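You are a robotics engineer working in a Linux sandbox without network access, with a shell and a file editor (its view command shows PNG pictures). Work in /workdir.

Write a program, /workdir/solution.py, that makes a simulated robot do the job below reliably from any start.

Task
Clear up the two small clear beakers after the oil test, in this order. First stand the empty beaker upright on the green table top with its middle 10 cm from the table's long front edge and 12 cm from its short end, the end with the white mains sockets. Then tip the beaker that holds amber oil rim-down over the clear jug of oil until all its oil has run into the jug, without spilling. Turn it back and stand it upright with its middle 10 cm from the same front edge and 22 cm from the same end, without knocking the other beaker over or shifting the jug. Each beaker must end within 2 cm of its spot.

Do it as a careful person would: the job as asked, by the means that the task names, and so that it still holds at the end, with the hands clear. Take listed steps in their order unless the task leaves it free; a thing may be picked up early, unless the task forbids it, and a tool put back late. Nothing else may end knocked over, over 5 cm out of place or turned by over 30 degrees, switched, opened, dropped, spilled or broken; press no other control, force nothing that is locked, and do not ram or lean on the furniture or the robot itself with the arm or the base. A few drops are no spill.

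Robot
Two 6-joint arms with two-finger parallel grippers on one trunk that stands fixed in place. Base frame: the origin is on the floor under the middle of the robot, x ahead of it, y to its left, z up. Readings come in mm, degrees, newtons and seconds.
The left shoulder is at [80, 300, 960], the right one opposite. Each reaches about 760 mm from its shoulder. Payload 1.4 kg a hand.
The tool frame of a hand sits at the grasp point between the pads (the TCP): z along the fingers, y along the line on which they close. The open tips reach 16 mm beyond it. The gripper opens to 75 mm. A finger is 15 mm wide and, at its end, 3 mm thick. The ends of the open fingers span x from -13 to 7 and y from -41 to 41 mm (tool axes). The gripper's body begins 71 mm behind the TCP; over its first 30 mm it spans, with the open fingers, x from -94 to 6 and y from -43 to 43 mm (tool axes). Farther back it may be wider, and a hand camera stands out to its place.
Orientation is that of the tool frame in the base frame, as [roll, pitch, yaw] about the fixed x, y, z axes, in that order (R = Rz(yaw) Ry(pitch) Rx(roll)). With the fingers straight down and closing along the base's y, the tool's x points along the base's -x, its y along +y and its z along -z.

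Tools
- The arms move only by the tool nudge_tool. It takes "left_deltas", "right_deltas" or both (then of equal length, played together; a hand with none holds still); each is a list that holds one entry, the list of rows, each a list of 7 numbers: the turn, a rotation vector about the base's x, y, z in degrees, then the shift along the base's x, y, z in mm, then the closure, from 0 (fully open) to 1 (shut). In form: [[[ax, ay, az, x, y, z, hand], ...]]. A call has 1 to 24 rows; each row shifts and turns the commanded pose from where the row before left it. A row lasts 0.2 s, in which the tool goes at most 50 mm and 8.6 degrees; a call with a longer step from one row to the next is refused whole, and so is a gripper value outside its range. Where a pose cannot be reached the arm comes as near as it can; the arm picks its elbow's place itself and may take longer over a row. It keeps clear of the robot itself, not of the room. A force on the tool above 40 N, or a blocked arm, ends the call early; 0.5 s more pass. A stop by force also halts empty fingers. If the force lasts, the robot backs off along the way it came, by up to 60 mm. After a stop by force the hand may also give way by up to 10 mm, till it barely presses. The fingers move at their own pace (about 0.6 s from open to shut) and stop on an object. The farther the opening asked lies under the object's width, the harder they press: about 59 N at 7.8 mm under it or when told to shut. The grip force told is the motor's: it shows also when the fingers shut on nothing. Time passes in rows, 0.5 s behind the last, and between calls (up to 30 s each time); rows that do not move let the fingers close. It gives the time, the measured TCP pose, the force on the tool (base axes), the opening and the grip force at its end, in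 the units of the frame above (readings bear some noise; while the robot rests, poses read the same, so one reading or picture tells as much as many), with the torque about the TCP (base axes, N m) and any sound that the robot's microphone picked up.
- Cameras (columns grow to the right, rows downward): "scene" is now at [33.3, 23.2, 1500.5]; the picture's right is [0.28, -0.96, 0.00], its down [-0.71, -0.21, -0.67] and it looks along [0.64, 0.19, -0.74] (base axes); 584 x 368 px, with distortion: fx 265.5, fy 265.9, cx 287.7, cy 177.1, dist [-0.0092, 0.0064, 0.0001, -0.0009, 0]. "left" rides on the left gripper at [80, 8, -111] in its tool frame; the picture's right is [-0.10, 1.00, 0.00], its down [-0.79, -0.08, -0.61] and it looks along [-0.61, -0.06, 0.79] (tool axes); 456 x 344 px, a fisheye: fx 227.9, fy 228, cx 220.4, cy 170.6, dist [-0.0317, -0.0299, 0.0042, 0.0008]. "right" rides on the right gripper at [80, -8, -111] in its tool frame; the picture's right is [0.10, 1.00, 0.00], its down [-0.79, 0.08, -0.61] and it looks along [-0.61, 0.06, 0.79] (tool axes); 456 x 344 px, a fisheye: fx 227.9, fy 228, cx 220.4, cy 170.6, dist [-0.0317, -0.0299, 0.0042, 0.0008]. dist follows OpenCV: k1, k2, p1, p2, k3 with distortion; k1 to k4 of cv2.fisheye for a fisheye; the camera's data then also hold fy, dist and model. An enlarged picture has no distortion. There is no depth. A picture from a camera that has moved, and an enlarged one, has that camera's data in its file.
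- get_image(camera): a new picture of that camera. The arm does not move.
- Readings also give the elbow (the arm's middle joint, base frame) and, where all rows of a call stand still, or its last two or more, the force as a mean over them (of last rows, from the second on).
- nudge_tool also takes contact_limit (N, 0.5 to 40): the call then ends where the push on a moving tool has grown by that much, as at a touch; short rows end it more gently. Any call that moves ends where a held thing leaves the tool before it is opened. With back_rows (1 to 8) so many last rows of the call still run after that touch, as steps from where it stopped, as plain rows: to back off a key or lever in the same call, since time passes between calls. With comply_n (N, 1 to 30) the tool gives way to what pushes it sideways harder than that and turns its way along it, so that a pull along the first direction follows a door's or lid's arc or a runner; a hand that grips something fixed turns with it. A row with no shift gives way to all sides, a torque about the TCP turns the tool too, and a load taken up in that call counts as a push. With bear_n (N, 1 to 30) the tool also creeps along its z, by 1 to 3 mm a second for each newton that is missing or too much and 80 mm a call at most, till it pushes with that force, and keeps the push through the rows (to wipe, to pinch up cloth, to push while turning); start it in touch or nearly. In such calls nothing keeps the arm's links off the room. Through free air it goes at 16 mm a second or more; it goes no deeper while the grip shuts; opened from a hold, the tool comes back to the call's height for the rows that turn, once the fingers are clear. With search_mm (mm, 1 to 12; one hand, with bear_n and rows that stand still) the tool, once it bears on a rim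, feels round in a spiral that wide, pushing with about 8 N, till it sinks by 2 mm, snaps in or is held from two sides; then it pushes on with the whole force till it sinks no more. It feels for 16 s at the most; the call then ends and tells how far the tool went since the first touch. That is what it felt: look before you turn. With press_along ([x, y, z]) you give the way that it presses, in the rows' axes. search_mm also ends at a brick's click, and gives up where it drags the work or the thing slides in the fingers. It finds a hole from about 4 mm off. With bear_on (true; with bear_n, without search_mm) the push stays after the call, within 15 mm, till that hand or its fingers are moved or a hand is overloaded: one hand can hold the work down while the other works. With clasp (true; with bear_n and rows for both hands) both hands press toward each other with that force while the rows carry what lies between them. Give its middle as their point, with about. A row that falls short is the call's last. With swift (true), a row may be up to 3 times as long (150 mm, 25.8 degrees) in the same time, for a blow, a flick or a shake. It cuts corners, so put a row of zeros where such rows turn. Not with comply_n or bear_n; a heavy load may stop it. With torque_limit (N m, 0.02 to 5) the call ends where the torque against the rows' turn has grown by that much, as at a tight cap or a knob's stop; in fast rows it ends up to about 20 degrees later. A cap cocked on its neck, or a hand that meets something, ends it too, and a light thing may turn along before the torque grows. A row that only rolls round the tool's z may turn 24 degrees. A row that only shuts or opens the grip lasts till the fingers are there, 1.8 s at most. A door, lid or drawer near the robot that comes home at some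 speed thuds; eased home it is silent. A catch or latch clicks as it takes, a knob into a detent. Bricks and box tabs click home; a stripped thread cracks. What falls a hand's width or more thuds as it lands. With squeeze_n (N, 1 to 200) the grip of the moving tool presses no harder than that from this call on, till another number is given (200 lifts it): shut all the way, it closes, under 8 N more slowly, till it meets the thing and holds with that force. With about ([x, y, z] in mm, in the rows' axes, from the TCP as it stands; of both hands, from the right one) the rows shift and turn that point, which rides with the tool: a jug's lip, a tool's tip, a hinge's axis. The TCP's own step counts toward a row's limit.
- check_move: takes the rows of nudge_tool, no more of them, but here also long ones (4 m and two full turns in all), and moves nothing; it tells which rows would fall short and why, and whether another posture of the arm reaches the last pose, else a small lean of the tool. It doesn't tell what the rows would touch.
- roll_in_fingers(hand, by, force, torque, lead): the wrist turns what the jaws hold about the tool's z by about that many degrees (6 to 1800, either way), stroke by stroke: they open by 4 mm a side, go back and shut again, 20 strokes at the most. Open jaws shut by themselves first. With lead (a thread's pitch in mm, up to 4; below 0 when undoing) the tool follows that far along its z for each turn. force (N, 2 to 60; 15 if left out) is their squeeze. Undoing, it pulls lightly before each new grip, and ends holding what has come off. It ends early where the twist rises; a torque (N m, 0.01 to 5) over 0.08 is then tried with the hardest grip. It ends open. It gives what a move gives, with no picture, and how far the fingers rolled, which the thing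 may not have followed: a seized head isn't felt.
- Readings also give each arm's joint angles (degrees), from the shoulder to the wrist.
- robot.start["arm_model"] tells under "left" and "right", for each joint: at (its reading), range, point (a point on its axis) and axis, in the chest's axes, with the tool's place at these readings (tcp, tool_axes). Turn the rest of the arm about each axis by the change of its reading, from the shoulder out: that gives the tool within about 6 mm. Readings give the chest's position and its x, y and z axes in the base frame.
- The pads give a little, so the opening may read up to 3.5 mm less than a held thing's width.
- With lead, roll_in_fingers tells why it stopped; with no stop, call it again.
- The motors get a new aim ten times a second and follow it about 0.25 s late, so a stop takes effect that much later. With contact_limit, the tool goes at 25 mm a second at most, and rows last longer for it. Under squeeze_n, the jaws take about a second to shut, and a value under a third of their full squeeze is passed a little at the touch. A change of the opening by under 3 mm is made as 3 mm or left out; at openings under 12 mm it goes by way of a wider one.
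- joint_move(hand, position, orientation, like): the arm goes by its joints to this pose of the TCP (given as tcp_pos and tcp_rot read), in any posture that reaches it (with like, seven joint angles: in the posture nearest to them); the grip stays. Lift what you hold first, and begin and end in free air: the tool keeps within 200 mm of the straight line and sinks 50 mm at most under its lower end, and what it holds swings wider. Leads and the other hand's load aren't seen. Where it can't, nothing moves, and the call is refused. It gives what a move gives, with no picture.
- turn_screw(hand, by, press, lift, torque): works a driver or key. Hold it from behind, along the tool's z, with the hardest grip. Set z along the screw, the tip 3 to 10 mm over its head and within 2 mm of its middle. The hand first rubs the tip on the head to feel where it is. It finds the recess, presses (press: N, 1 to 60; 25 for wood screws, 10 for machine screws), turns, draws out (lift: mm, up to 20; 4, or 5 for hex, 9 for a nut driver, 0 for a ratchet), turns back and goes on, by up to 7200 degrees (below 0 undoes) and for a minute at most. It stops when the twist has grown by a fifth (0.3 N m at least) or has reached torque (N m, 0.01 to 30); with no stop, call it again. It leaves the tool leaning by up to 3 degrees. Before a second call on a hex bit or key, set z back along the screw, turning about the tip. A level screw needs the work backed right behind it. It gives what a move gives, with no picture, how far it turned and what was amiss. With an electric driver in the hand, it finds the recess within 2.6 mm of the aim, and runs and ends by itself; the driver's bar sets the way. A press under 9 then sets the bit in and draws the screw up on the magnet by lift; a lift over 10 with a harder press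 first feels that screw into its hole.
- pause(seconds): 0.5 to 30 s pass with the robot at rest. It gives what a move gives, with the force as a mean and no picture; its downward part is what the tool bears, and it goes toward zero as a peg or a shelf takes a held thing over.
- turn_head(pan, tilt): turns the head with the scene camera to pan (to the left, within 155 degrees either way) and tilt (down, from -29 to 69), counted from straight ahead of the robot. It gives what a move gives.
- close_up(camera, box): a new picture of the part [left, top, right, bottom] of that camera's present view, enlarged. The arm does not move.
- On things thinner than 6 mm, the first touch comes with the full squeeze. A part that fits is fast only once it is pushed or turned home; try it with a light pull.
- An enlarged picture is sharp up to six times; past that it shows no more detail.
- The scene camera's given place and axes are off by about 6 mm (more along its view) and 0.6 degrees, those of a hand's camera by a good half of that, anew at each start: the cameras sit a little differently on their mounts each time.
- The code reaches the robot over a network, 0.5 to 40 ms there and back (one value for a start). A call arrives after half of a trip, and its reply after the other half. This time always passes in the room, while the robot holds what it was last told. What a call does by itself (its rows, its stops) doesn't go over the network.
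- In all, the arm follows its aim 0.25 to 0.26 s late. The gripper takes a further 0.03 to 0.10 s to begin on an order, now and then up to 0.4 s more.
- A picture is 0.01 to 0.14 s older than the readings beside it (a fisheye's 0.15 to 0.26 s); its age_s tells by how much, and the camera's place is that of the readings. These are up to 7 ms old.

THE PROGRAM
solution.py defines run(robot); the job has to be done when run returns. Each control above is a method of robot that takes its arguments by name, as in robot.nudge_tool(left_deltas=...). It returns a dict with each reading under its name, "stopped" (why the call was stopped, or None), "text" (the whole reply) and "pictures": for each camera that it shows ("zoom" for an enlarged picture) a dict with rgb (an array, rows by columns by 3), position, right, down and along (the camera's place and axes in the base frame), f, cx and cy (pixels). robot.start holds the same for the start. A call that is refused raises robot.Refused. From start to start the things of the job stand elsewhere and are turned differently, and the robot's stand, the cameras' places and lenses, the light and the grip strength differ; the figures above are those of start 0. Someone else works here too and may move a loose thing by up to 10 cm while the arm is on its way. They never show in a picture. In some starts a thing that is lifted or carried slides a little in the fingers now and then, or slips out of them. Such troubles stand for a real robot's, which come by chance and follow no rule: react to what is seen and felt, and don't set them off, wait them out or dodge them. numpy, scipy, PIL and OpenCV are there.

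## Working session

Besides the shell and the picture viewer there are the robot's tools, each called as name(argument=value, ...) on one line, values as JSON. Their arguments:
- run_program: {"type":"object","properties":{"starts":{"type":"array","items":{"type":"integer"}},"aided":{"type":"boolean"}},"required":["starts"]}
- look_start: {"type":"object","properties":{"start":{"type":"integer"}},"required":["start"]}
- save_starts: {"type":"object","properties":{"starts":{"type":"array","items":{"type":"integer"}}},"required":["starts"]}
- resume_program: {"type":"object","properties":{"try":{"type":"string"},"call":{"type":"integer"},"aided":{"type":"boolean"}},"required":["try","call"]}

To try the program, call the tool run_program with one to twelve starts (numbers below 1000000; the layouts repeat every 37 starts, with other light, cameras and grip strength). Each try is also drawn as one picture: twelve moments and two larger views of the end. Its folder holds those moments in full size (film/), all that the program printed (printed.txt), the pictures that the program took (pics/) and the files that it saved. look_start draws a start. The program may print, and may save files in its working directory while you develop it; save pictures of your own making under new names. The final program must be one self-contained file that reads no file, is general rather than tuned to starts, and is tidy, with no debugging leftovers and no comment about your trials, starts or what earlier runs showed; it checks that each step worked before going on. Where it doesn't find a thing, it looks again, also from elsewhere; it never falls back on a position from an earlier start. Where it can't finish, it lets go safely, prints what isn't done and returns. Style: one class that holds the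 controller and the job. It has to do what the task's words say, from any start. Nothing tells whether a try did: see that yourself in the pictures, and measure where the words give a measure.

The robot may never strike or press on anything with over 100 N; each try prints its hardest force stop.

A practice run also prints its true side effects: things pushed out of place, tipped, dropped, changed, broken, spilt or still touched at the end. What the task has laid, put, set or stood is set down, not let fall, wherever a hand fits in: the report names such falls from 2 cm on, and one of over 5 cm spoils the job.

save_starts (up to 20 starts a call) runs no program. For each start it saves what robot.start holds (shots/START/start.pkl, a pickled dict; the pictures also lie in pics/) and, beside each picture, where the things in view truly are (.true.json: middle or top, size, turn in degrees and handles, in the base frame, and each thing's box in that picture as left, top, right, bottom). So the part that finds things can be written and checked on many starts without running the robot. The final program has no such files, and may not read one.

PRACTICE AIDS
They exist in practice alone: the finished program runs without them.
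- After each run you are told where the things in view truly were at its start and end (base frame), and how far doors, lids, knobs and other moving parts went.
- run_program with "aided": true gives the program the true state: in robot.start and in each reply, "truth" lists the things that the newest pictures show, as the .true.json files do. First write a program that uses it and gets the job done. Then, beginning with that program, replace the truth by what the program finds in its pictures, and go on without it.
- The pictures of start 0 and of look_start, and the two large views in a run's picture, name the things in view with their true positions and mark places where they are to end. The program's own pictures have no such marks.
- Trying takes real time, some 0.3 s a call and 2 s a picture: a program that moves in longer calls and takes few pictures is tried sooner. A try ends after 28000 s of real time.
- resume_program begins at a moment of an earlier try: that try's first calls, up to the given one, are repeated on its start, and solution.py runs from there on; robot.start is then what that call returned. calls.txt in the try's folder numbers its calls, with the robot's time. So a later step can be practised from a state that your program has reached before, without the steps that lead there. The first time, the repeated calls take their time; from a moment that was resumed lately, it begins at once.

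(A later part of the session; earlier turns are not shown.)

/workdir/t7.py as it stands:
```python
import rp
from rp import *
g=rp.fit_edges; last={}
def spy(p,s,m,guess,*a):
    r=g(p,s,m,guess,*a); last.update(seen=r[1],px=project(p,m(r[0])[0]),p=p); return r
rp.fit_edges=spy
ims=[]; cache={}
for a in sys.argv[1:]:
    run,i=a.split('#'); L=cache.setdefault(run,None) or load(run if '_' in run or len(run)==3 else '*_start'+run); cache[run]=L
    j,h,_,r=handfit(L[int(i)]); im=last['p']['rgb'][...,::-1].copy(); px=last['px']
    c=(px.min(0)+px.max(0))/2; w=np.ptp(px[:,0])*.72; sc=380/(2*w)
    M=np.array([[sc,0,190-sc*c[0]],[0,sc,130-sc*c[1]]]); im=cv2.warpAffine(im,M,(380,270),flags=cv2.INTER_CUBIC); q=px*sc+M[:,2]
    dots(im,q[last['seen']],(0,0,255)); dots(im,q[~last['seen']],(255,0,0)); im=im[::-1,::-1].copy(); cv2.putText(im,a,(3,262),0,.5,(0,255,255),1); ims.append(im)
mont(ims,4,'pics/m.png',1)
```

run_program(starts=[69,40,62,37,50,44], aided=true)

```text
start 69: the program ran to its end; ended at 151 s after 110 calls; force stops 0; side effects: none; picture: runs/013_start69/film.png
truly, at the start (base frame, mm): graduated beaker middle [532.0, -35.0, 840.0], turned -70.0 degrees; green table top top [530.0, -35.0, 800.0], turned -135.0 degrees; spray beaker middle [611.0, 88.0, 840.0], turned -135.0 degrees; oil jug middle [755.0, 198.0, 872.0], turned 37.0 degrees; tare key middle [525.0, -307.0, 842.0], slid to -0.0 (shut 0.0, open 2.0); parts scale middle [616.0, -334.0, 829.0], turned -135.0 degrees; power key middle [752.0, -178.0, 863.0], slid to -0.0 (shut 0.0, open 2.0); lead tester cord middle [751.0, -460.0, 812.0]; lead tester plug middle [680.0, -607.0, 910.0], turned 135.0 degrees; ohm key middle [805.0, -194.0, 863.0], slid to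 -0.0 (shut 0.0, open 2.0); test key middle [791.0, -139.0, 863.0], slid to -0.0 (shut 0.0, open 2.0)
truly, at the end (base frame, mm): graduated beaker middle [341.0, -199.0, 840.0], turned -103.0 degrees; green table top top [530.0, -35.0, 800.0], turned -135.0 degrees; spray beaker middle [414.0, -127.0, 840.0], turned 156.0 degrees; oil jug middle [755.0, 198.0, 872.0], turned 37.0 degrees; tare key middle [525.0, -307.0, 842.0], slid to -0.0 (shut 0.0, open 2.0)
truly, parts that move: tare key slides from 0 (shut) to 2 (open) mm: -0 at the start, -0 to -0 on the way, -0 at the end; power key slides from 0 (shut) to 2 (open) mm: -0 at the start, -0 to -0 on the way, -0 at the end; ohm key slides from 0 (shut) to 2 (open) mm: -0 at the start, -0 to -0 on the way, -0 at the end; test key slides from 0 (shut) to 2 (open) mm: -0 at the start, -0 to -0 on the way, -0 at the end; socket latch button slides from 0 (shut) to 4 (open) mm: -0 at the start, -0 to -0 on the way, -0 at the end
Done: the oil is poured and both beakers stand on their spots.

start 40: the program ran to its end; ended at 225 s after 177 calls; force stops 0; side effects: none; picture: runs/013_start40/film.png
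truly, at the start (base frame, mm): graduated beaker middle [453.0, -139.0, 840.0], turned 175.0 degrees; green table top top [601.0, 106.0, 800.0], turned -135.0 degrees; spray beaker middle [532.0, 61.0, 840.0], turned -142.0 degrees; oil jug middle [680.0, 142.0, 872.0], turned 33.0 degrees; tare key middle [595.0, -165.0, 842.0], slid to -0.0 (shut 0.0, open 2.0); parts scale middle [687.0, -192.0, 829.0], turned -135.0 degrees; lead tester plug middle [751.0, -465.0, 910.0], turned 135.0 degrees; lead tester cord middle [822.0, -318.0, 812.0]
truly, at the end (base frame, mm): graduated beaker middle [410.0, -66.0, 840.0], turned -180.0 degrees; green table top top [601.0, 106.0, 800.0], turned -135.0 degrees; spray beaker middle [474.0, 11.0, 840.0], turned -165.0 degrees; oil jug middle [703.0, 167.0, 872.0], turned 21.0 degrees
truly, parts that move: tare key slides from 0 (shut) to 2 (open) mm: -0 at the start, -0 to -0 on the way, -0 at the end; power key slides from 0 (shut) to 2 (open) mm: -0 at the start, -0 to -0 on the way, -0 at the end; test key slides from 0 (shut) to 2 (open) mm: -0 at the start, -0 to -0 on the way, -0 at the end; ohm key slides from 0 (shut) to 2 (open) mm: -0 at the start, -0 to -0 on the way, -0 at the end; socket latch button slides from 0 (shut) to 4 (open) mm: -0 at the start, -0 to -0 on the way, -0 at the end
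Trying anew: the hand's camera does not show the empty beaker where it should be.
Trying anew: the hand's camera does not show the oil beaker where it should be.
Trying anew: the left hand did not get where it should.
Trying anew: the left arm was stopped: stopped in row 2 (left hand): the arm was blocked; the commanded pose is now the measured one.
Done: the oil is poured and both beakers stand on their spots.

start 62: the program ran to its end; ended at 279 s after 301 calls; force stops 0; side effects: spray beaker tipped; picture: runs/013_start62/film.png
truly, at the start (base frame, mm): graduated beaker middle [500.0, -211.0, 840.0], turned -90.0 degrees; green table top top [450.0, 50.0, 800.0], turned -90.0 degrees; spray beaker middle [445.0, -107.0, 840.0], turned -72.0 degrees; oil jug middle [459.0, 83.0, 872.0], turned -123.0 degrees; tare key middle [638.0, -146.0, 842.0], slid to -0.0 (shut 0.0, open 2.0); socket latch button middle [700.0, 285.0, 883.0], slid to -0.0 (shut 0.0, open 4.0); test key middle [708.0, 161.0, 863.0], slid to -0.0 (shut 0.0, open 2.0); power key middle [708.0, 106.0, 863.0], slid to -0.0 (shut 0.0, open 2.0); parts scale middle [722.0, -100.0, 829.0], turned -90.0 degrees; ohm key middle [757.0, 132.0, 863.0], slid to -0.0 (shut 0.0, open 2.0)
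truly, at the end (base frame, mm): graduated beaker middle [425.0, -199.0, 840.0], turned -54.0 degrees; green table top top [450.0, 50.0, 800.0], turned -90.0 degrees; spray beaker middle [412.0, -123.0, 835.0], turned -89.0 degrees; oil jug middle [459.0, 83.0, 872.0], turned -123.0 degrees
truly, parts that move: tare key slides from 0 (shut) to 2 (open) mm: -0 at the start, -0 to -0 on the way, -0 at the end; socket latch button slides from 0 (shut) to 4 (open) mm: -0 at the start, -0 to -0 on the way, -0 at the end; test key slides from 0 (shut) to 2 (open) mm: -0 at the start, -0 to -0 on the way, -0 at the end; power key slides from 0 (shut) to 2 (open) mm: -0 at the start, -0 to -0 on the way, -0 at the end; ohm key slides from 0 (shut) to 2 (open) mm: -0 at the start, -0 to -0 on the way, -0 at the end
Trying anew: the hand's camera does not show the oil beaker where it should be.
Trying anew: the jug and two upright beakers were not found.
Trying anew: the jug and two upright beakers were not found.
Trying anew: the jug and two upright beakers were not found.
Trying anew: the jug and two upright beakers were not found.
Trying anew: the jug and two upright beakers were not found.
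Trying anew: the jug and two upright beakers were not found.
Trying anew: the jug and two upright beakers were not found.
Trying anew: the jug and two upright beakers were not found.
Trying anew: the jug and two upright beakers were not found.
Trying anew: the jug and two upright beakers were not found.
Not done: the oil beaker is not seen on its spot.

start 37: the program ran to its end; ended at 234 s after 191 calls; force stops 0; side effects: none; picture: runs/013_start37/film.png
truly, at the start (base frame, mm): graduated beaker middle [519.0, 4.0, 840.0], turned -49.0 degrees; green table top top [500.0, 50.0, 800.0], turned -90.0 degrees; spray beaker middle [447.0, 114.0, 840.0], turned 157.0 degrees; oil jug middle [510.0, 357.0, 872.0], turned -61.0 degrees; tare key middle [688.0, -146.0, 842.0], slid to -0.0 (shut 0.0, open 2.0); parts scale middle [772.0, -100.0, 829.0], turned -90.0 degrees; socket latch button middle [750.0, 285.0, 883.0], slid to -0.0 (shut 0.0, open 4.0)
truly, at the end (base frame, mm): graduated beaker middle [483.0, -200.0, 840.0], turned -98.0 degrees; green table top top [500.0, 50.0, 800.0], turned -90.0 degrees; spray beaker middle [478.0, -102.0, 840.0], turned 143.0 degrees; oil jug middle [510.0, 357.0, 872.0], turned -61.0 degrees
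truly, parts that move: tare key slides from 0 (shut) to 2 (open) mm: -0 at the start, -0 to -0 on the way, -0 at the end; socket latch button slides from 0 (shut) to 4 (open) mm: -0 at the start, -0 to -0 on the way, -0 at the end; power key slides from 0 (shut) to 2 (open) mm: -0 at the start, -0 to -0 on the way, -0 at the end; test key slides from 0 (shut) to 2 (open) mm: -0 at the start, -0 to -0 on the way, -0 at the end; ohm key slides from 0 (shut) to 2 (open) mm: -0 at the start, -0 to -0 on the way, -0 at the end
Trying anew: the hand's camera does not show the oil beaker where it should be.
Done: the oil is poured and both beakers stand on their spots.

start 50: the program ran to its end; ended at 155 s after 122 calls; force stops 0; side effects: none; picture: runs/013_start50/film.png
truly, at the start (base frame, mm): graduated beaker middle [539.0, -281.0, 840.0], turned -180.0 degrees; green table top top [500.0, 0.0, 800.0], turned -90.0 degrees; spray beaker middle [477.0, -128.0, 840.0], turned 93.0 degrees; oil jug middle [519.0, 59.0, 872.0], turned -123.0 degrees; socket latch button middle [750.0, 235.0, 883.0], slid to -0.0 (shut 0.0, open 4.0); power key middle [758.0, 56.0, 863.0], slid to -0.0 (shut 0.0, open 2.0)
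truly, at the end (base frame, mm): graduated beaker middle [482.0, -245.0, 840.0], turned -170.0 degrees; green table top top [500.0, 0.0, 800.0], turned -90.0 degrees; spray beaker middle [487.0, -146.0, 840.0], turned 86.0 degrees; oil jug middle [519.0, 59.0, 872.0], turned -123.0 degrees
truly, parts that move: socket latch button slides from 0 (shut) to 4 (open) mm: -0 at the start, -0 to -0 on the way, -0 at the end; power key slides from 0 (shut) to 2 (open) mm: -0 at the start, -0 to -0 on the way, -0 at the end; tare key slides from 0 (shut) to 2 (open) mm: -0 at the start, -0 to -0 on the way, -0 at the end; test key slides from 0 (shut) to 2 (open) mm: -0 at the start, -0 to -0 on the way, -0 at the end; ohm key slides from 0 (shut) to 2 (open) mm: -0 at the start, -0 to -0 on the way, -0 at the end
Done: the oil is poured and both beakers stand on their spots.

start 44: the program ran to its end; ended at 205 s after 158 calls; force stops 0; side effects: none; picture: runs/013_start44/film.png
truly, at the start (base frame, mm): graduated beaker middle [507.0, -143.0, 840.0], turned 47.0 degrees; green table top top [500.0, 50.0, 800.0], turned -90.0 degrees; spray beaker middle [458.0, 15.0, 840.0], turned -118.0 degrees; oil jug middle [504.0, 210.0, 872.0], turned -138.0 degrees; tare key middle [688.0, -146.0, 842.0], slid to -0.0 (shut 0.0, open 2.0); parts scale middle [772.0, -100.0, 829.0], turned -90.0 degrees; socket latch button middle [750.0, 285.0, 883.0], slid to -0.0 (shut 0.0, open 4.0)
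truly, at the end (base frame, mm): graduated beaker middle [482.0, -195.0, 840.0], turned 48.0 degrees; green table top top [500.0, 50.0, 800.0], turned -90.0 degrees; spray beaker middle [484.0, -95.0, 840.0], turned 150.0 degrees; oil jug middle [504.0, 210.0, 872.0], turned -138.0 degrees
truly, parts that move: tare key slides from 0 (shut) to 2 (open) mm: -0 at the start, -0 to -0 on the way, -0 at the end; socket latch button slides from 0 (shut) to 4 (open) mm: -0 at the start, -0 to -0 on the way, -0 at the end; power key slides from 0 (shut) to 2 (open) mm: -0 at the start, -0 to -0 on the way, -0 at the end; test key slides from 0 (shut) to 2 (open) mm: -0 at the start, -0 to -0 on the way, -0 at the end; ohm key slides from 0 (shut) to 2 (open) mm: -0 at the start, -0 to -0 on the way, -0 at the end
Trying anew: the hand's camera does not show the empty beaker where it should be.
Trying anew: the hand's camera does not show the empty beaker where it should be.
Done: the oil is poured and both beakers stand on their spots.
```

```bash
cd /workdir && cat > lg.sh <<'E'
#!/bin/sh
# usage: lg.sh run from-pattern count
grep -v -e vessels -e exact_corner -e '> route' -e '> adjust' -e '> locate' -e '> anyth' -e '> check_gr' -e '> find_h' runs/$1*/dev.txt | sed 's/^ *//; s/\.0\b//g; s/, /,/g' | cut -c1-${W:-210}
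E
chmod +x lg.sh; ./lg.sh 013_start62 | awk '/> pour$/{f=1} f' | head -90
```

```text
> pour
# 36 scene G[441,-203] z[800,880] t0 S[463,-108] z[827,908] t0 O[459,83] z[800,945] t0
< anything_moved True j[482.4,106][413.5,138.3] e[455.6,-194][113.5,112.8] o[458.7,-97.8][209.7,115.5] corner [342.2,-307.3,800] 0.5s
> pour_plans left ([55,0,27.3],[-0.87,-0,-0.49])
< pour_plans 1.8/135 1.9/135 2.3/135 2.4/135 2.6/125 2.8/125 3.1/125 3.3/125 4.6/125 4.8/125 6/120 6.2/120 7.1/125 7.3/125 8.5/120 8.7/120
< route [462.6,-101.8,1010,-10.3,28.8] [462.6,-101.8,1010,-10.3,28.8] [462.6,-101.8,1035.4,-10.3,28.8] [498.5,148.9,1035.4,-63,30] [498.5,148.9,1035.4,-63,30]
. l 13 [9.4,65.7,143.1] -> [504.1,-50.9,1029.7] op 67.10 F [5.6,-6.5,1] t 107.80
. l 12 [25.6,187,-2.5] -> [529.1,135.9,1038.2] op 65.20 F [-6,0,-3.7] t 110.70
. l 2 [0.6,0.2,-11] -> [530.6,135.8,1031.6] op 65.20 F [1,-1.2,-0.5] t 111.60
# 37 scene G[441,-203] z[800,880] t0 S[522,161] z[970,1053] t2 O[459,83] z[800,945] t0
< anything_moved False j[482.4,106][413.5,138.3] e[455.6,-194][113.5,112.8] o[458.7,-97.8][209.7,115.5] corner [342.2,-307.3,800] 0.5s
. l 14 [-0.3,2.1,0.6] -> [530.4,139.5,1032] op 65.20 F [-0.2,1.2,0.2] t 115.30
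# 38 left G[441,-203] z[800,880] t0 S[520,170] z[984,1101] t47 O[459,83] z[800,945] t0
# 39 scene G[441,-203] z[800,880] t0 S[520,170] z[984,1101] t47 O[459,83] z[800,945] t0
PEEK tilt 44.33 47 true-plan [33.4,12.8,15.7] dir [-0.32,-0.95,0]
. l 23 [-6,-19.7,-26.1] -> [525,119.4,1007.4] op 65.00 F [-2.2,1.9,0.3] t 120.50
. l 23 [-9.5,-26.8,61.2] -> [516.4,94.2,1067.3] op 65.00 F [-2.7,4.1,0.1] t 125.60
# 40 left G[441,-203] z[800,880] t0 S[487,79] z[1042,1160] t138 O[459,83] z[800,945] t0
# 41 scene G[441,-203] z[800,880] t0 S[487,79] z[1042,1160] t138 O[459,83] z[800,945] t0
PEEK tilt 135.17 138 true-plan [16.1,-30.4,9] dir [-0.25,-0.97,-0]
# 42 left G[441,-203] z[800,880] t0 S[487,78] z[1042,1160] t138 O[459,83] z[800,945] t0
# 43 scene G[441,-203] z[800,880] t0 S[487,78] z[1042,1160] t138 O[459,83] z[800,945] t0
PEEK tilt 135.17 138 true-plan [16.1,-31.4,9] dir [-0.25,-0.97,-0]
. l 18 [11.6,38,-47] -> [527.7,127.7,1010.8] op 65.00 F [4.5,-3.2,-0.8] t 140.30
. l 17 [2,8.4,16.4] -> [530.1,137.6,1027.9] op 65.00 F [5.6,-0.4,1.1] t 144.20
> set_down
< route [498.9,150.3,1036.1,-62.2,28.9] [521.1,-18.6,1036.1,-26.1,29.4] [521.1,-18.6,1010,-26.1,29.4] [443.2,-87.5,1010,10,30] [443.2,-87.5,886,10,30]
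. l 16 [-2.7,-190.9,-26.1] -> [526.3,-50.2,1009.9] op 65.00 F [-3.4,2.2,-1] t 148.10
. l 15 [-51.9,-50,-132.1] -> [477,-104.1,886.5] op 65.00 F [-0.5,0.1,1.9] t 151.60
# 44 scene G[441,-203] z[800,880] t0 S[444,-106] z[832,918] t4 O[459,83] z[800,945] t0
< anything_moved False j[482.4,106][413.5,138.3] e[455.6,-194][113.5,112.8] o[458.7,-97.8][209.7,115.5] corner [342.2,-307.3,800] 0.6s
# 45 left G[441,-203] z[800,880] t0 S[444,-106] z[832,918] t4 O[459,83] z[800,945] t0
< check_grasp None ([55,0,27.3],[-0.87,-0,-0.49]) 0.1s
. l 3 [0.2,4.4,-18.3] -> [475.6,-99.4,864.3] op 65.00 F [1.2,-2.7,1.3] t 153.40
# 46 left G[441,-203] z[800,880] t0 S[442,-102] z[809,896] t5 O[459,83] z[800,945] t0
< check_grasp None ([41.6,0.1,14.1],[-0.95,-0,-0.3]) 0.1s
. l 3 [8,0.7,-20.5] -> [484.5,-100.9,853.2] op 65.00 F [-4,4.5,3.4] t 154.60
. l 2 [-0.9,2.2,-9.4] -> [486.4,-101.8,852.7] op 65.00 F [-2,-0.2,4.9] t 155.50
. l 2 [-2.8,3.1,-8.9] -> [486.3,-101.6,851.7] op 65.00 F [-4.7,6,5.5] t 156.40
> touch_down left 842.93
. l 2 [0,0,-4] -> [486.4,-101.8,851.3] op 65.00 F [-4.4,4.3,6.6] t 157.30
. l 2 [0,0,-4] -> [486.9,-101.8,851] op 65.00 F [-4.2,4.1,7.4] t 158.20
. l 2 [0,0,-4] -> [488.3,-103.1,851] op 65.00 F [-5,5.3,9] t 159.10
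. l 2 [0,0,-4] -> [489.8,-104.4,851] op 65.00 F [-4.9,4.6,9.1] t 160.00
. l 2 [0,0,-4] -> [490.3,-104.7,850.8] op 65.00 F [-4,3.9,10.8] t 160.90
. l 2 [0,0,13.4] -> [490.4,-104.4,851.9] op 65.00 F [-3.8,4.3,5.8] t 161.80
. l 7 [0,0,0] -> [490.1,-104.4,850.7] op 74.90 F [-3.1,3.4,5.7] t 163.90
> park left
. l 10 [-98.4,-17.6,60] -> [382,-107.2,861.5] op 74.90 F [0.5,-0.5,-2.6] t 166.40
< route [350.8,-94.5,1010,9.7,33.8] [325.4,82.8,1010,4.8,41.9] [325.4,82.8,1040,4.8,41.9] [200,560,1040,60,50] [200,560,1040,60,50]
. l 13 [-43.7,246.9,170.3] -> [340.2,132.5,1044.6] op 74.90 F [0.7,-4.8,2.2] t 169.60
. l 13 [-109,414.8,-12.8] -> [228.2,547.8,1026.1] op 74.90 F [-0.6,-3,-2.4] t 172.70
> park right
> survey
# 47 scene G[443,-213] z[800,880] t0 S[412,-123] z[784,886] t88 O[459,83] z[800,945] t0
# 48 scene G[443,-213] z[800,880] t0 S[412,-123] z[784,886] t88 O[459,83] z[800,945] t0
# 49 scene G[443,-213] z[800,880] t0 S[412,-123] z[784,886] t88 O[459,83] z[800,945] t0
# 50 scene G[443,-213] z[800,880] t0 S[412,-123] z[784,886] t88 O[459,83] z[800,945] t0
< find_handle None -123.00[-123] 0.0s
< survey None j[486.2,104.6][412.1,142.1] e[458.6,-203.9][103.6,115.9] o[420.5,-107.8][199.6,77.4] corner [342.2,-307.3,800] 0.6s
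> best_hand empty beaker
< best_hand right  0.0s
> pick_up right empty beaker
< route [202.4,-562.2,1046.3,-59.6,49] [376.7,-261.3,1046.3,35,30] [376.7,-261.3,1010,35,30] [376.7,-261.3,1010,35,30] [376.7,-261.3,913,35,30]
. r 19 [174.3,300.9,-133.3] -> [360.5,-271.2,920.2] op 75.10 F [-1.4,-0.1,2.3] t 178.70
# 51 scene G[443,-213] z[800,880] t0 S[412,-123] z[784,886] t88 O[459,83] z[800,945] t0
< anything_moved False j[486.2,104.6][412.1,142.1] e[458.6,-203.9][103.6,115.9] o[420.5,-107.8][199.6,77.4] corner [342.2,-307.3,800] 0.5s
# 52 right G[443,-213] z[800,880] t0 S[412,-123] z[784,886] t88 O[459,83] z[800,945] t0
< adjust_eye None [77.6,-7.4,-103.5]0.87 0.1s
. r 2 [-0.3,2.3,-2.1] -> [360,-269.5,916.3] op 75.10 F [-1,-1.6,1.8] t 180.20
# 53 right G[443,-213] z[800,880] t0 S[412,-123] z[784,886] t88 O[459,83] z[800,945] t0
< locate_hand None [-15.8,-11.5,3.9] trim [-1.8,-1.8,3.1] 0.6s
. r 7 [32,18.5,-49.4] -> [389.6,-249.7,866.5] op 75.10 F [-3.7,0.6,2.3] t 182.80
. r 2 [2.4,-1.3,0.4] -> [390.2,-249.6,864.7] op 75.10 F [-2.2,-0.8,-0.2] t 183.70
. r 2 [1.8,-1.4,2.2] -> [392.6,-251.6,866.1] op 75.10 F [-2.3,0.4,1.4] t 184.60
# 54 right G[443,-213] z[800,880] t0 S[412,-123] z[784,886] t88 O[459,83] z[800,945] t0
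< locate_hand None [-15.3,-10.1,4.5] trim [-1.7,-1.9,3] 0.2s
. r 4 [21.2,17,-8.6] -> [413.5,-234,858.7] op 75.10 F [-2.3,-0.8,2.3] t 186.10
. r 2 [0.3,-0.6,-1.2] -> [413.4,-234,857.5] op 75.10 F [-3.3,0.2,2.2] t 187.00
. r 2 [0.42,-0.64,0.03] -> [417.4,-235.1,860.5] op 75.10 F [-0.8,-1.5,2] t 187.90
. r 2 [-3.6,0.5,-3] -> [416.4,-235.5,859.2] op 75.10 F [-0.6,-0.4,2.1] t 188.80
# 55 right G[443,-213] z[800,880] t0 S[412,-123] z[784,886] t88 O[459,83] z[800,945] t0
< locate_hand None [-17.1,-9.2,4.6] trim [-2,-1.9,3.5] 0.2s
. r 2 [-4.4,1.7,-1.6] -> [412.5,-234.1,856.2] op 75.10 F [0.7,-1.4,3.7] t 189.90
# 56 right G[443,-213] z[800,880] t0 S[412,-123] z[784,886] t88 O[459,83] z[800,945] t0
< locate_hand None [-17.6,-9.1,3.7] trim [-2,-1.8,3.4] 0.2s
. r 3 [10.4,8.5,0.5] -> [417,-225.1,855.2] op 75.10 F [-2.2,-0.6,1.5] t 191.20
. r 2 [5.9,-0.5,1.5] -> [424.1,-225.9,857] op 75.10 F [-5.3,-0.1,1.7] t 192.10
. r 2 [-1.2,0.3,-0.3] -> [425.9,-224.9,857.8] op 75.10 F [-0.7,-1,2.9] t 193.00
. r 2 [-3,-0.7,-1.1] -> [423.2,-225.7,855.7] op 75.10 F [1.1,-0.4,0.4] t 193.90
```

```bash
cd /workdir && ./lg.sh 013_start40 | awk '/> pour$/{f=1} f' | head -60
```

```text
> pour
# 43 scene G[410,-66] z[800,880] t0 S[535,59] z[827,907] t0 O[680,142] z[800,945] t0
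< anything_moved False j[671,145.5][439.5,151] e[413.7,-56.5][115,108.5] o[532.8,71.7][289.9,103.9] corner [255.9,-62.5,800] 0.5s
> pour_plans left ([41.8,-0.1,31],[-0.87,-0,-0.49])
< pour_plans 3.6/120 3.8/120 3.9/125 4.3/125 4.7/125 5/125 5.9/125 6.2/120 6.8/130 7.1/125 8.1/125 8.5/120
< route [533.7,72.6,1010,-64.7,30.4] [533.7,72.6,1010,-64.7,30.4] [533.7,72.6,1025.7,-64.7,30.4] [636.5,107.6,1025.7,-6,30] [636.5,107.6,1025.7,-6,30]
. l 14 [28.9,9.8,146.5] -> [561.4,72.1,1036.5] op 69.70 F [7.8,-0.8,1.5] t 123.10
. l 13 [69,23.9,-2.2] -> [626.4,95.6,1043.5] op 69.50 F [-6.1,3.6,-2.9] t 126.20
. l 2 [4,0.4,-9.2] -> [630.8,95.1,1043.5] op 69.50 F [0.2,-0.3,1.5] t 127.10
. l 2 [-0.4,0.9,-9.2] -> [633.3,95.1,1043.4] op 69.50 F [-0.9,-0.6,2] t 128.10
. l 2 [-2.9,0.9,-9.1] -> [635.6,95.3,1042.7] op 69.50 F [0.6,0.3,4] t 129.10
. l 2 [-5.2,0.7,-8.4] -> [634.7,94.2,1041.9] op 69.50 F [-0.6,0.5,1.6] t 130.00
# 44 scene G[410,-66] z[800,880] t0 S[641,96] z[945,1028] t2 O[680,142] z[800,946] t0
< anything_moved False j[671,145.5][439.5,151] e[413.7,-56.5][115,108.5] o[532.8,71.7][289.9,103.9] corner [255.9,-62.5,800] 0.5s
. l 15 [1.3,-11.1,4.8] -> [628.2,87.4,1023.2] op 69.50 F [0.1,0.4,1.8] t 134.00
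. l 4 [7.8,-4.3,23.5] -> [634,81.5,1042.6] op 69.50 F [-2,1.6,-0.4] t 135.30
# 45 left G[410,-66] z[800,880] t0 S[623,56] z[932,1059] t44 O[680,139] z[800,945] t0
# 46 scene G[410,-66] z[800,880] t0 S[623,56] z[932,1059] t44 O[680,139] z[800,945] t0
PEEK tilt 45.53 44 true-plan [-16.6,-15.5,-27.5] dir [0.43,0.9,0]
. l 21 [14.4,12.9,-16.2] -> [648.7,92.7,1010.8] op 69.50 F [-1,-0.1,-0.4] t 140.00
. l 21 [3.1,31.4,66.9] -> [650.8,122.4,1092.2] op 69.30 F [-6.8,-1.1,-1.1] t 144.80
# 47 left G[410,-66] z[800,880] t0 S[641,79] z[1039,1166] t120 O[680,139] z[800,945] t0
# 48 scene G[410,-66] z[800,880] t0 S[641,79] z[1039,1166] t120 O[680,139] z[800,945] t0
PEEK tilt 120.10 120 true-plan [-11.4,-28.4,16.1] dir [0.54,0.84,-0]
# 49 left G[410,-66] z[800,880] t0 S[641,79] z[1039,1166] t120 O[680,139] z[800,945] t0
# 50 scene G[410,-66] z[800,880] t0 S[641,79] z[1039,1166] t120 O[680,139] z[800,945] t0
PEEK tilt 120.10 120 true-plan [-11.4,-28.4,16.1] dir [0.54,0.84,-0]
. l 17 [-5.6,-39.5,-50.4] -> [646.7,86.3,1038] op 69.30 F [-4.8,1.5,-1.5] t 159.20
. l 17 [-16.3,9.7,-3.7] -> [626.4,87.5,1023.8] op 69.30 F [5,-3.2,1.4] t 163.20
> set_down
< route [632.6,99.1,1015.2,-6.9,31] [556.8,11.8,1015.2,-50.9,30.5] [556.8,11.8,886,-50.9,30.5] [481.1,24.5,886,-95,30] [481.1,24.5,886,-95,30]
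. l 17 [-75.7,-87.3,-62.6] -> [554.1,12.2,977.6] op 69.30 F [-0.1,-0.1,1.7] t 167.30
. l 17 [-79.1,0.8,-83] -> [474.5,8.6,893.2] op 69.30 F [-6.6,0.4,-0.2] t 171.20
# 51 scene G[410,-66] z[800,880] t0 S[478,4] z[799,883] t2 O[703,167] z[800,945] t0
< anything_moved False j[671,145.5][439.5,151] e[413.7,-56.5][115,108.5] o[532.8,71.7][289.9,103.9] corner [255.9,-62.5,800] 0.5s
# 52 left G[410,-66] z[800,880] t0 S[478,4] z[799,883] t2 O[703,167] z[800,945] t0
< check_grasp None ([41.8,-0.1,31],[-0.87,-0,-0.49]) 0.1s
. l 3 [1.1,11.2,-18] -> [477.1,12.9,892.9] op 69.30 F [1.2,-0.5,5.2] t 172.90
. l 3 [-1.5,6.9,-17.7] -> [476.6,12.2,890.5] op 69.30 F [3.8,-0.9,7.8] t 174.00
. l 3 [-1,7.6,-15.3] -> [476.6,12.7,889.2] op 69.30 F [-0.8,-0.2,9.4] t 175.10
RAISE Setback('the left hand did not get where it should')
> set_down
< route [482.8,24.3,880.6,-96.3,25.8] [531.9,24.4,880.6,-65.7,27.9] [531.9,24.4,886,-65.7,27.9] [481.1,24.5,886,-95,30] [481.1,24.5,886,-95,30]
. l 19 [-1.6,0.3,5.4] -> [499.4,16.9,891.3] op 69.30 F [-0.8,-0.7,7] t 179.60
# 53 scene G[410,-66] z[800,880] t0 S[510,15] z[798,887] t5 O[703,167] z[800,945] t0
< anything_moved False j[671,145.5][439.5,151] e[413.7,-56.5][115,108.5] o[532.8,71.7][289.9,103.9] corner [255.9,-62.5,800] 0.5s
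# 54 left G[410,-66] z[800,880] t0 S[510,15] z[798,887] t5 O[703,167] z[800,945] t0
< check_grasp None ([41.8,-0.1,31],[-0.87,-0,-0.49]) 0.1s
. l 5 [-23.8,2.9,-16.1] -> [486.1,19.1,887.4] op 69.30 F [-0.2,0.5,11.4] t 181.70
. l 3 [-10.5,0.7,-12.2] -> [485.7,18.2,886.1] op 69.30 F [3.7,0.7,14.3] t 182.80
. l 3 [-10.1,1.6,-10.9] -> [484.7,17.6,885.3] op 69.30 F [4.7,1,15] t 183.90
# 55 left G[410,-66] z[800,880] t0 S[495,14] z[800,880] t0 O[703,167] z[800,945] t0
< check_grasp None ([41.8,-0.1,31],[-0.87,-0,-0.49]) 0.1s
. l 3 [-9.1,2.2,-16.1] -> [483.1,17.3,882.6] op 69.30 F [1.6,3.5,19.1] t 185.10
. l 3 [-7.5,2.5,-13.4] -> [482.4,16.6,881.2] op 69.30 F [3.2,5.7,21.9] t 186.20
. l 3 [-6.8,3.2,-12] -> [482.4,15.3,880.5] op 69.30 F [2.7,7.7,23.4] t 187.30
> touch_down left 851.62
. l 2 [0,0,-4] -> [482.1,14.6,878.6] op 69.30 F [1.5,6.4,25.1] t 188.20
. l 2 [0,0,-4] -> [481.5,14.4,875.6] op 69.30 F [0.3,7.1,25.7] t 189.10
. l 2 [0,0,-4] -> [481.5,13.6,875] op 69.30 F [-1.3,8.4,25.9] t 190.00
```

```bash
cd /workdir && ./lg.sh 013_start40 | grep -e '^<' -e RAISE -e '^#' | grep -v -e route -e scene | cut -c1-130 | head -64; echo; ./lg.sh 013_start62 | awk '/> pick_up left/{f=1} f' | grep -e '^< [lac]' -e RAISE -e '^# .* left' | cut -c1-130| head -32; python3 t7.py 013_start40#{8,9,10,23,24,25,38,39,40,41,42,52} 013_start62#{25,33,34,35,45,46} 2>&1 | tail -3
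```

```text
< find_handle None 34.00[33] 0.1s
< survey None j[671.4,145.6][440,151.2] e[456.5,-128][94.2,189] o[532.6,72][290.3,103.5] corner [255.7,-63,800] 0.7s
< best_hand left  0.0s
< anything_moved False j[671.4,145.6][440,151.2] e[456.5,-128][94.2,189] o[532.6,72][290.3,103.5] corner [255.7,-63,800] 0.6s
# 7 left G[453,-139] z[800,880] t0 S[532,61] z[800,880] t0 O[680,142] z[800,945] t0
< adjust_eye None [81.9,8.1,-104.4]0.94 0.1s
# 8 left G[453,-139] z[800,880] t0 S[532,61] z[800,880] t0 O[680,142] z[800,945] t0
RAISE Setback("the hand's camera does not show the empty beaker where it should be")
RAISE Setback("the hand's camera does not show the empty beaker where it should be")
< find_handle None 34.00[33] 0.0s
< survey None j[671.4,145.4][439.9,151.5] e[456.4,-128.3][94.1,189.3] o[532.4,71.8][289.9,103.7] corner [255.7,-62.7,800] 0.7s
< best_hand left  0.0s
< anything_moved False j[671.4,145.4][439.9,151.5] e[456.4,-128.3][94.1,189.3] o[532.4,71.8][289.9,103.7] corner [255.7,-62.7,800]
# 14 left G[453,-139] z[800,880] t0 S[532,61] z[800,880] t0 O[680,142] z[800,945] t0
< adjust_eye None [81.9,8.1,-104.4]0.94 0.1s
# 15 left G[453,-139] z[800,880] t0 S[532,61] z[800,880] t0 O[680,142] z[800,945] t0
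< locate_hand None [-9.7,-15.7,11.8] trim [0.51,-0.44,-0.89] 0.5s
# 16 left G[453,-139] z[800,880] t0 S[532,61] z[800,880] t0 O[680,142] z[800,945] t0
< locate_hand None [-11,-16.8,9.4] trim [1.1,-1.9,-2] 0.2s
# 17 left G[453,-139] z[800,880] t0 S[532,61] z[800,880] t0 O[680,142] z[800,945] t0
< locate_hand None [-12.6,-16.2,9.7] trim [1.5,-2.2,-2.5] 0.1s
# 18 left G[453,-139] z[800,880] t0 S[532,61] z[800,880] t0 O[680,142] z[800,945] t0
< locate_hand None [-13.5,-16,9.3] trim [1.5,-2.6,-2.7] 0.2s
# 19 left G[452,-139] z[827,907] t0 S[532,61] z[800,880] t0 O[680,142] z[800,945] t0
< check_grasp None ([47,0,26.6],[-0.86,0,-0.5]) 0.1s
< anything_moved False j[671.4,145.4][439.9,151.5] e[456.4,-128.3][94.1,189.3] o[532.4,71.8][289.9,103.7] corner [255.7,-62.7,800]
# 21 left G[401,-64] z[840,921] t1 S[532,61] z[800,880] t0 O[680,142] z[800,945] t0
< check_grasp None ([46.7,-0.8,26.4],[-0.87,0,-0.5]) 0.1s
# 22 left G[407,-57] z[814,895] t0 S[532,61] z[800,880] t0 O[680,142] z[800,945] t0
< check_grasp None ([46.7,-1.4,23.2],[-0.86,0,-0.52]) 0.1s
< find_handle None 34.00[33] 0.0s
< survey None j[670.9,145.3][439.3,150.8] e[413.7,-56.3][115.2,108.4] o[532.7,71.8][290,103.7] corner [255.8,-62.5,800] 0.6s
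< pour_plans 3.8/120 3.8/120 4/125 4.7/125 4.7/125 4.9/125 5.9/125 6.2/120 6.8/130 7.2/125 8.2/125 8.6/120
< pour_plans
< best_hand left  1.0s
< anything_moved False j[670.9,145.3][439.3,150.8] e[413.7,-56.3][115.2,108.4] o[532.7,71.8][290,103.7] corner [255.8,-62.5,800] 0
# 28 left G[410,-66] z[800,880] t0 S[532,61] z[800,880] t0 O[680,142] z[800,945] t0
< adjust_eye None [81.9,8.1,-104.4]0.94 0.1s
# 29 left G[410,-66] z[800,880] t0 S[532,61] z[800,880] t0 O[680,142] z[800,945] t0
RAISE Setback("the hand's camera does not show the oil beaker where it should be")
RAISE Setback("the hand's camera does not show the oil beaker where it should be")
< find_handle None 34.00[33] 0.0s
< survey None j[671,145.5][439.5,151] e[413.7,-56.5][115,108.5] o[532.8,71.7][289.9,103.9] corner [255.9,-62.5,800] 0.6s
< pour_plans 3.8/120 3.9/120 4/125 4.7/125 4.7/125 4.9/125 5.9/125 6.2/120 6.8/130 7.2/125 8.2/125 8.6/120
< pour_plans
< best_hand left  0.9s
< anything_moved False j[671,145.5][439.5,151] e[413.7,-56.5][115,108.5] o[532.8,71.7][289.9,103.9] corner [255.9,-62.5,800] 0.5s
# 35 left G[410,-66] z[800,880] t0 S[532,61] z[800,880] t0 O[680,142] z[800,945] t0
< adjust_eye None [81.8,8.2,-104]0.96 0.1s
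# 36 left G[410,-66] z[800,880] t0 S[532,61] z[800,880] t0 O[680,142] z[800,945] t0
< locate_hand None [-4.6,-8.5,7.5] trim [1.4,-3.1,-2.5] 0.5s
# 37 left G[410,-66] z[800,880] t0 S[532,61] z[800,880] t0 O[680,142] z[800,945] t0
< locate_hand None [-5.4,-12,6.5] trim [1.4,-2.7,-2.4] 0.1s
# 38 left G[410,-66] z[800,880] t0 S[532,61] z[800,880] t0 O[680,142] z[800,945] t0
< locate_hand None [-4,-18.2,6.2] trim [1.1,-2.9,-1.8] 0.1s
# 39 left G[410,-66] z[800,880] t0 S[532,61] z[800,880] t0 O[680,142] z[800,945] t0
< locate_hand None [-7.2,-14,8.1] trim [1.4,-2.9,-2.4] 0.1s
# 40 left G[410,-66] z[800,880] t0 S[531,61] z[800,880] t0 O[680,142] z[800,945] t0
< locate_hand None [-6.8,-12.5,8.7] trim [1.5,-2.8,-2.6] 0.1s
# 41 left G[410,-66] z[800,880] t0 S[531,61] z[800,880] t0 O[680,142] z[800,945] t0
< locate_hand None [-6.2,-11.6,8.6] trim [1.6,-2.8,-2.7] 0.1s
# 42 left G[410,-66] z[800,880] t0 S[535,59] z[827,907] t0 O[680,142] z[800,945] t0
< check_grasp None ([41.8,-0.1,31],[-0.87,-0,-0.49]) 0.1s
< anything_moved False j[671,145.5][439.5,151] e[413.7,-56.5][115,108.5] o[532.8,71.7][289.9,103.9] corner [255.9,-62.5,800] 0.5s

< anything_moved False j[482.5,105.5][413,138.4] e[449.2,-182.7][124.8,106.5] o[458.9,-97.9][209.6,115.8] corner [342.2,-307.3,800
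# 21 left G[435,-192] z[800,880] t0 S[445,-107] z[800,880] t0 O[459,83] z[800,945] t0
< adjust_eye None [79.1,7,-107.2]0.96 0.1s
# 22 left G[435,-192] z[800,880] t0 S[445,-107] z[800,880] t0 O[459,83] z[800,945] t0
RAISE Setback("the hand's camera does not show the oil beaker where it should be")
RAISE Setback("the hand's camera does not show the oil beaker where it should be")
< anything_moved False j[482.4,106][413.5,138.3] e[449.6,-182.8][124.7,106.8] o[458.7,-97.8][209.7,115.5] corner [342.2,-307.3,800
# 28 left G[435,-192] z[800,880] t0 S[445,-107] z[800,880] t0 O[459,83] z[800,945] t0
< adjust_eye None [79.1,7,-107.2]0.96 0.1s
# 29 left G[435,-192] z[800,880] t0 S[445,-107] z[800,880] t0 O[459,83] z[800,945] t0
< locate_hand None [9.9,-30,-19.3] trim [0.21,0,-0.36] 0.6s
# 30 left G[435,-192] z[800,880] t0 S[449,-112] z[800,880] t0 O[459,83] z[800,945] t0
< locate_hand None [31.5,-17.4,-13.3] trim [0.9,-0,-1.6] 0.2s
# 31 left G[435,-192] z[800,880] t0 S[450,-110] z[800,880] t0 O[459,83] z[800,945] t0
< locate_hand None [35.2,-18.3,-11] trim [1.4,0.1,-2.4] 0.2s
# 32 left G[436,-196] z[800,880] t0 S[453,-107] z[800,880] t0 O[459,83] z[800,945] t0
< locate_hand None [49.7,-17.7,-16] trim [1.3,1,-2.3] 0.2s
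# 33 left G[438,-198] z[800,880] t0 S[459,-108] z[800,880] t0 O[459,83] z[800,945] t0
< locate_hand None [37.9,-14,-9.8] trim [1.3,1.1,-2.4] 0.2s
# 34 left G[438,-198] z[800,880] t0 S[461,-105] z[800,880] t0 O[459,83] z[800,945] t0
< locate_hand None [31.2,-12.7,-8.2] trim [1.3,1,-2.3] 0.2s
# 35 left G[441,-203] z[800,880] t0 S[463,-108] z[827,908] t0 O[459,83] z[800,945] t0
< check_grasp None ([55,0,27.3],[-0.87,-0,-0.49]) 0.1s
< anything_moved True j[482.4,106][413.5,138.3] e[455.6,-194][113.5,112.8] o[458.7,-97.8][209.7,115.5] corner [342.2,-307.3,800] 0
< anything_moved False j[482.4,106][413.5,138.3] e[455.6,-194][113.5,112.8] o[458.7,-97.8][209.7,115.5] corner [342.2,-307.3,800] 
# 38 left G[441,-203] z[800,880] t0 S[520,170] z[984,1101] t47 O[459,83] z[800,945] t0
# 40 left G[441,-203] z[800,880] t0 S[487,79] z[1042,1160] t138 O[459,83] z[800,945] t0
# 42 left G[441,-203] z[800,880] t0 S[487,78] z[1042,1160] t138 O[459,83] z[800,945] t0
< anything_moved False j[482.4,106][413.5,138.3] e[455.6,-194][113.5,112.8] o[458.7,-97.8][209.7,115.5] corner [342.2,-307.3,800] 
# 45 left G[441,-203] z[800,880] t0 S[444,-106] z[832,918] t4 O[459,83] z[800,945] t0
< check_grasp None ([55,0,27.3],[-0.87,-0,-0.49]) 0.1s
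# 46 left G[441,-203] z[800,880] t0 S[442,-102] z[809,896] t5 O[459,83] z[800,945] t0
    else: a=(*j.grasp,(9,.5,20,24,.3))
            ^^^^^^^^^^^^^^^^^^^^^^^^^^
TypeError: Value after * must be an iterable, not NoneType
```

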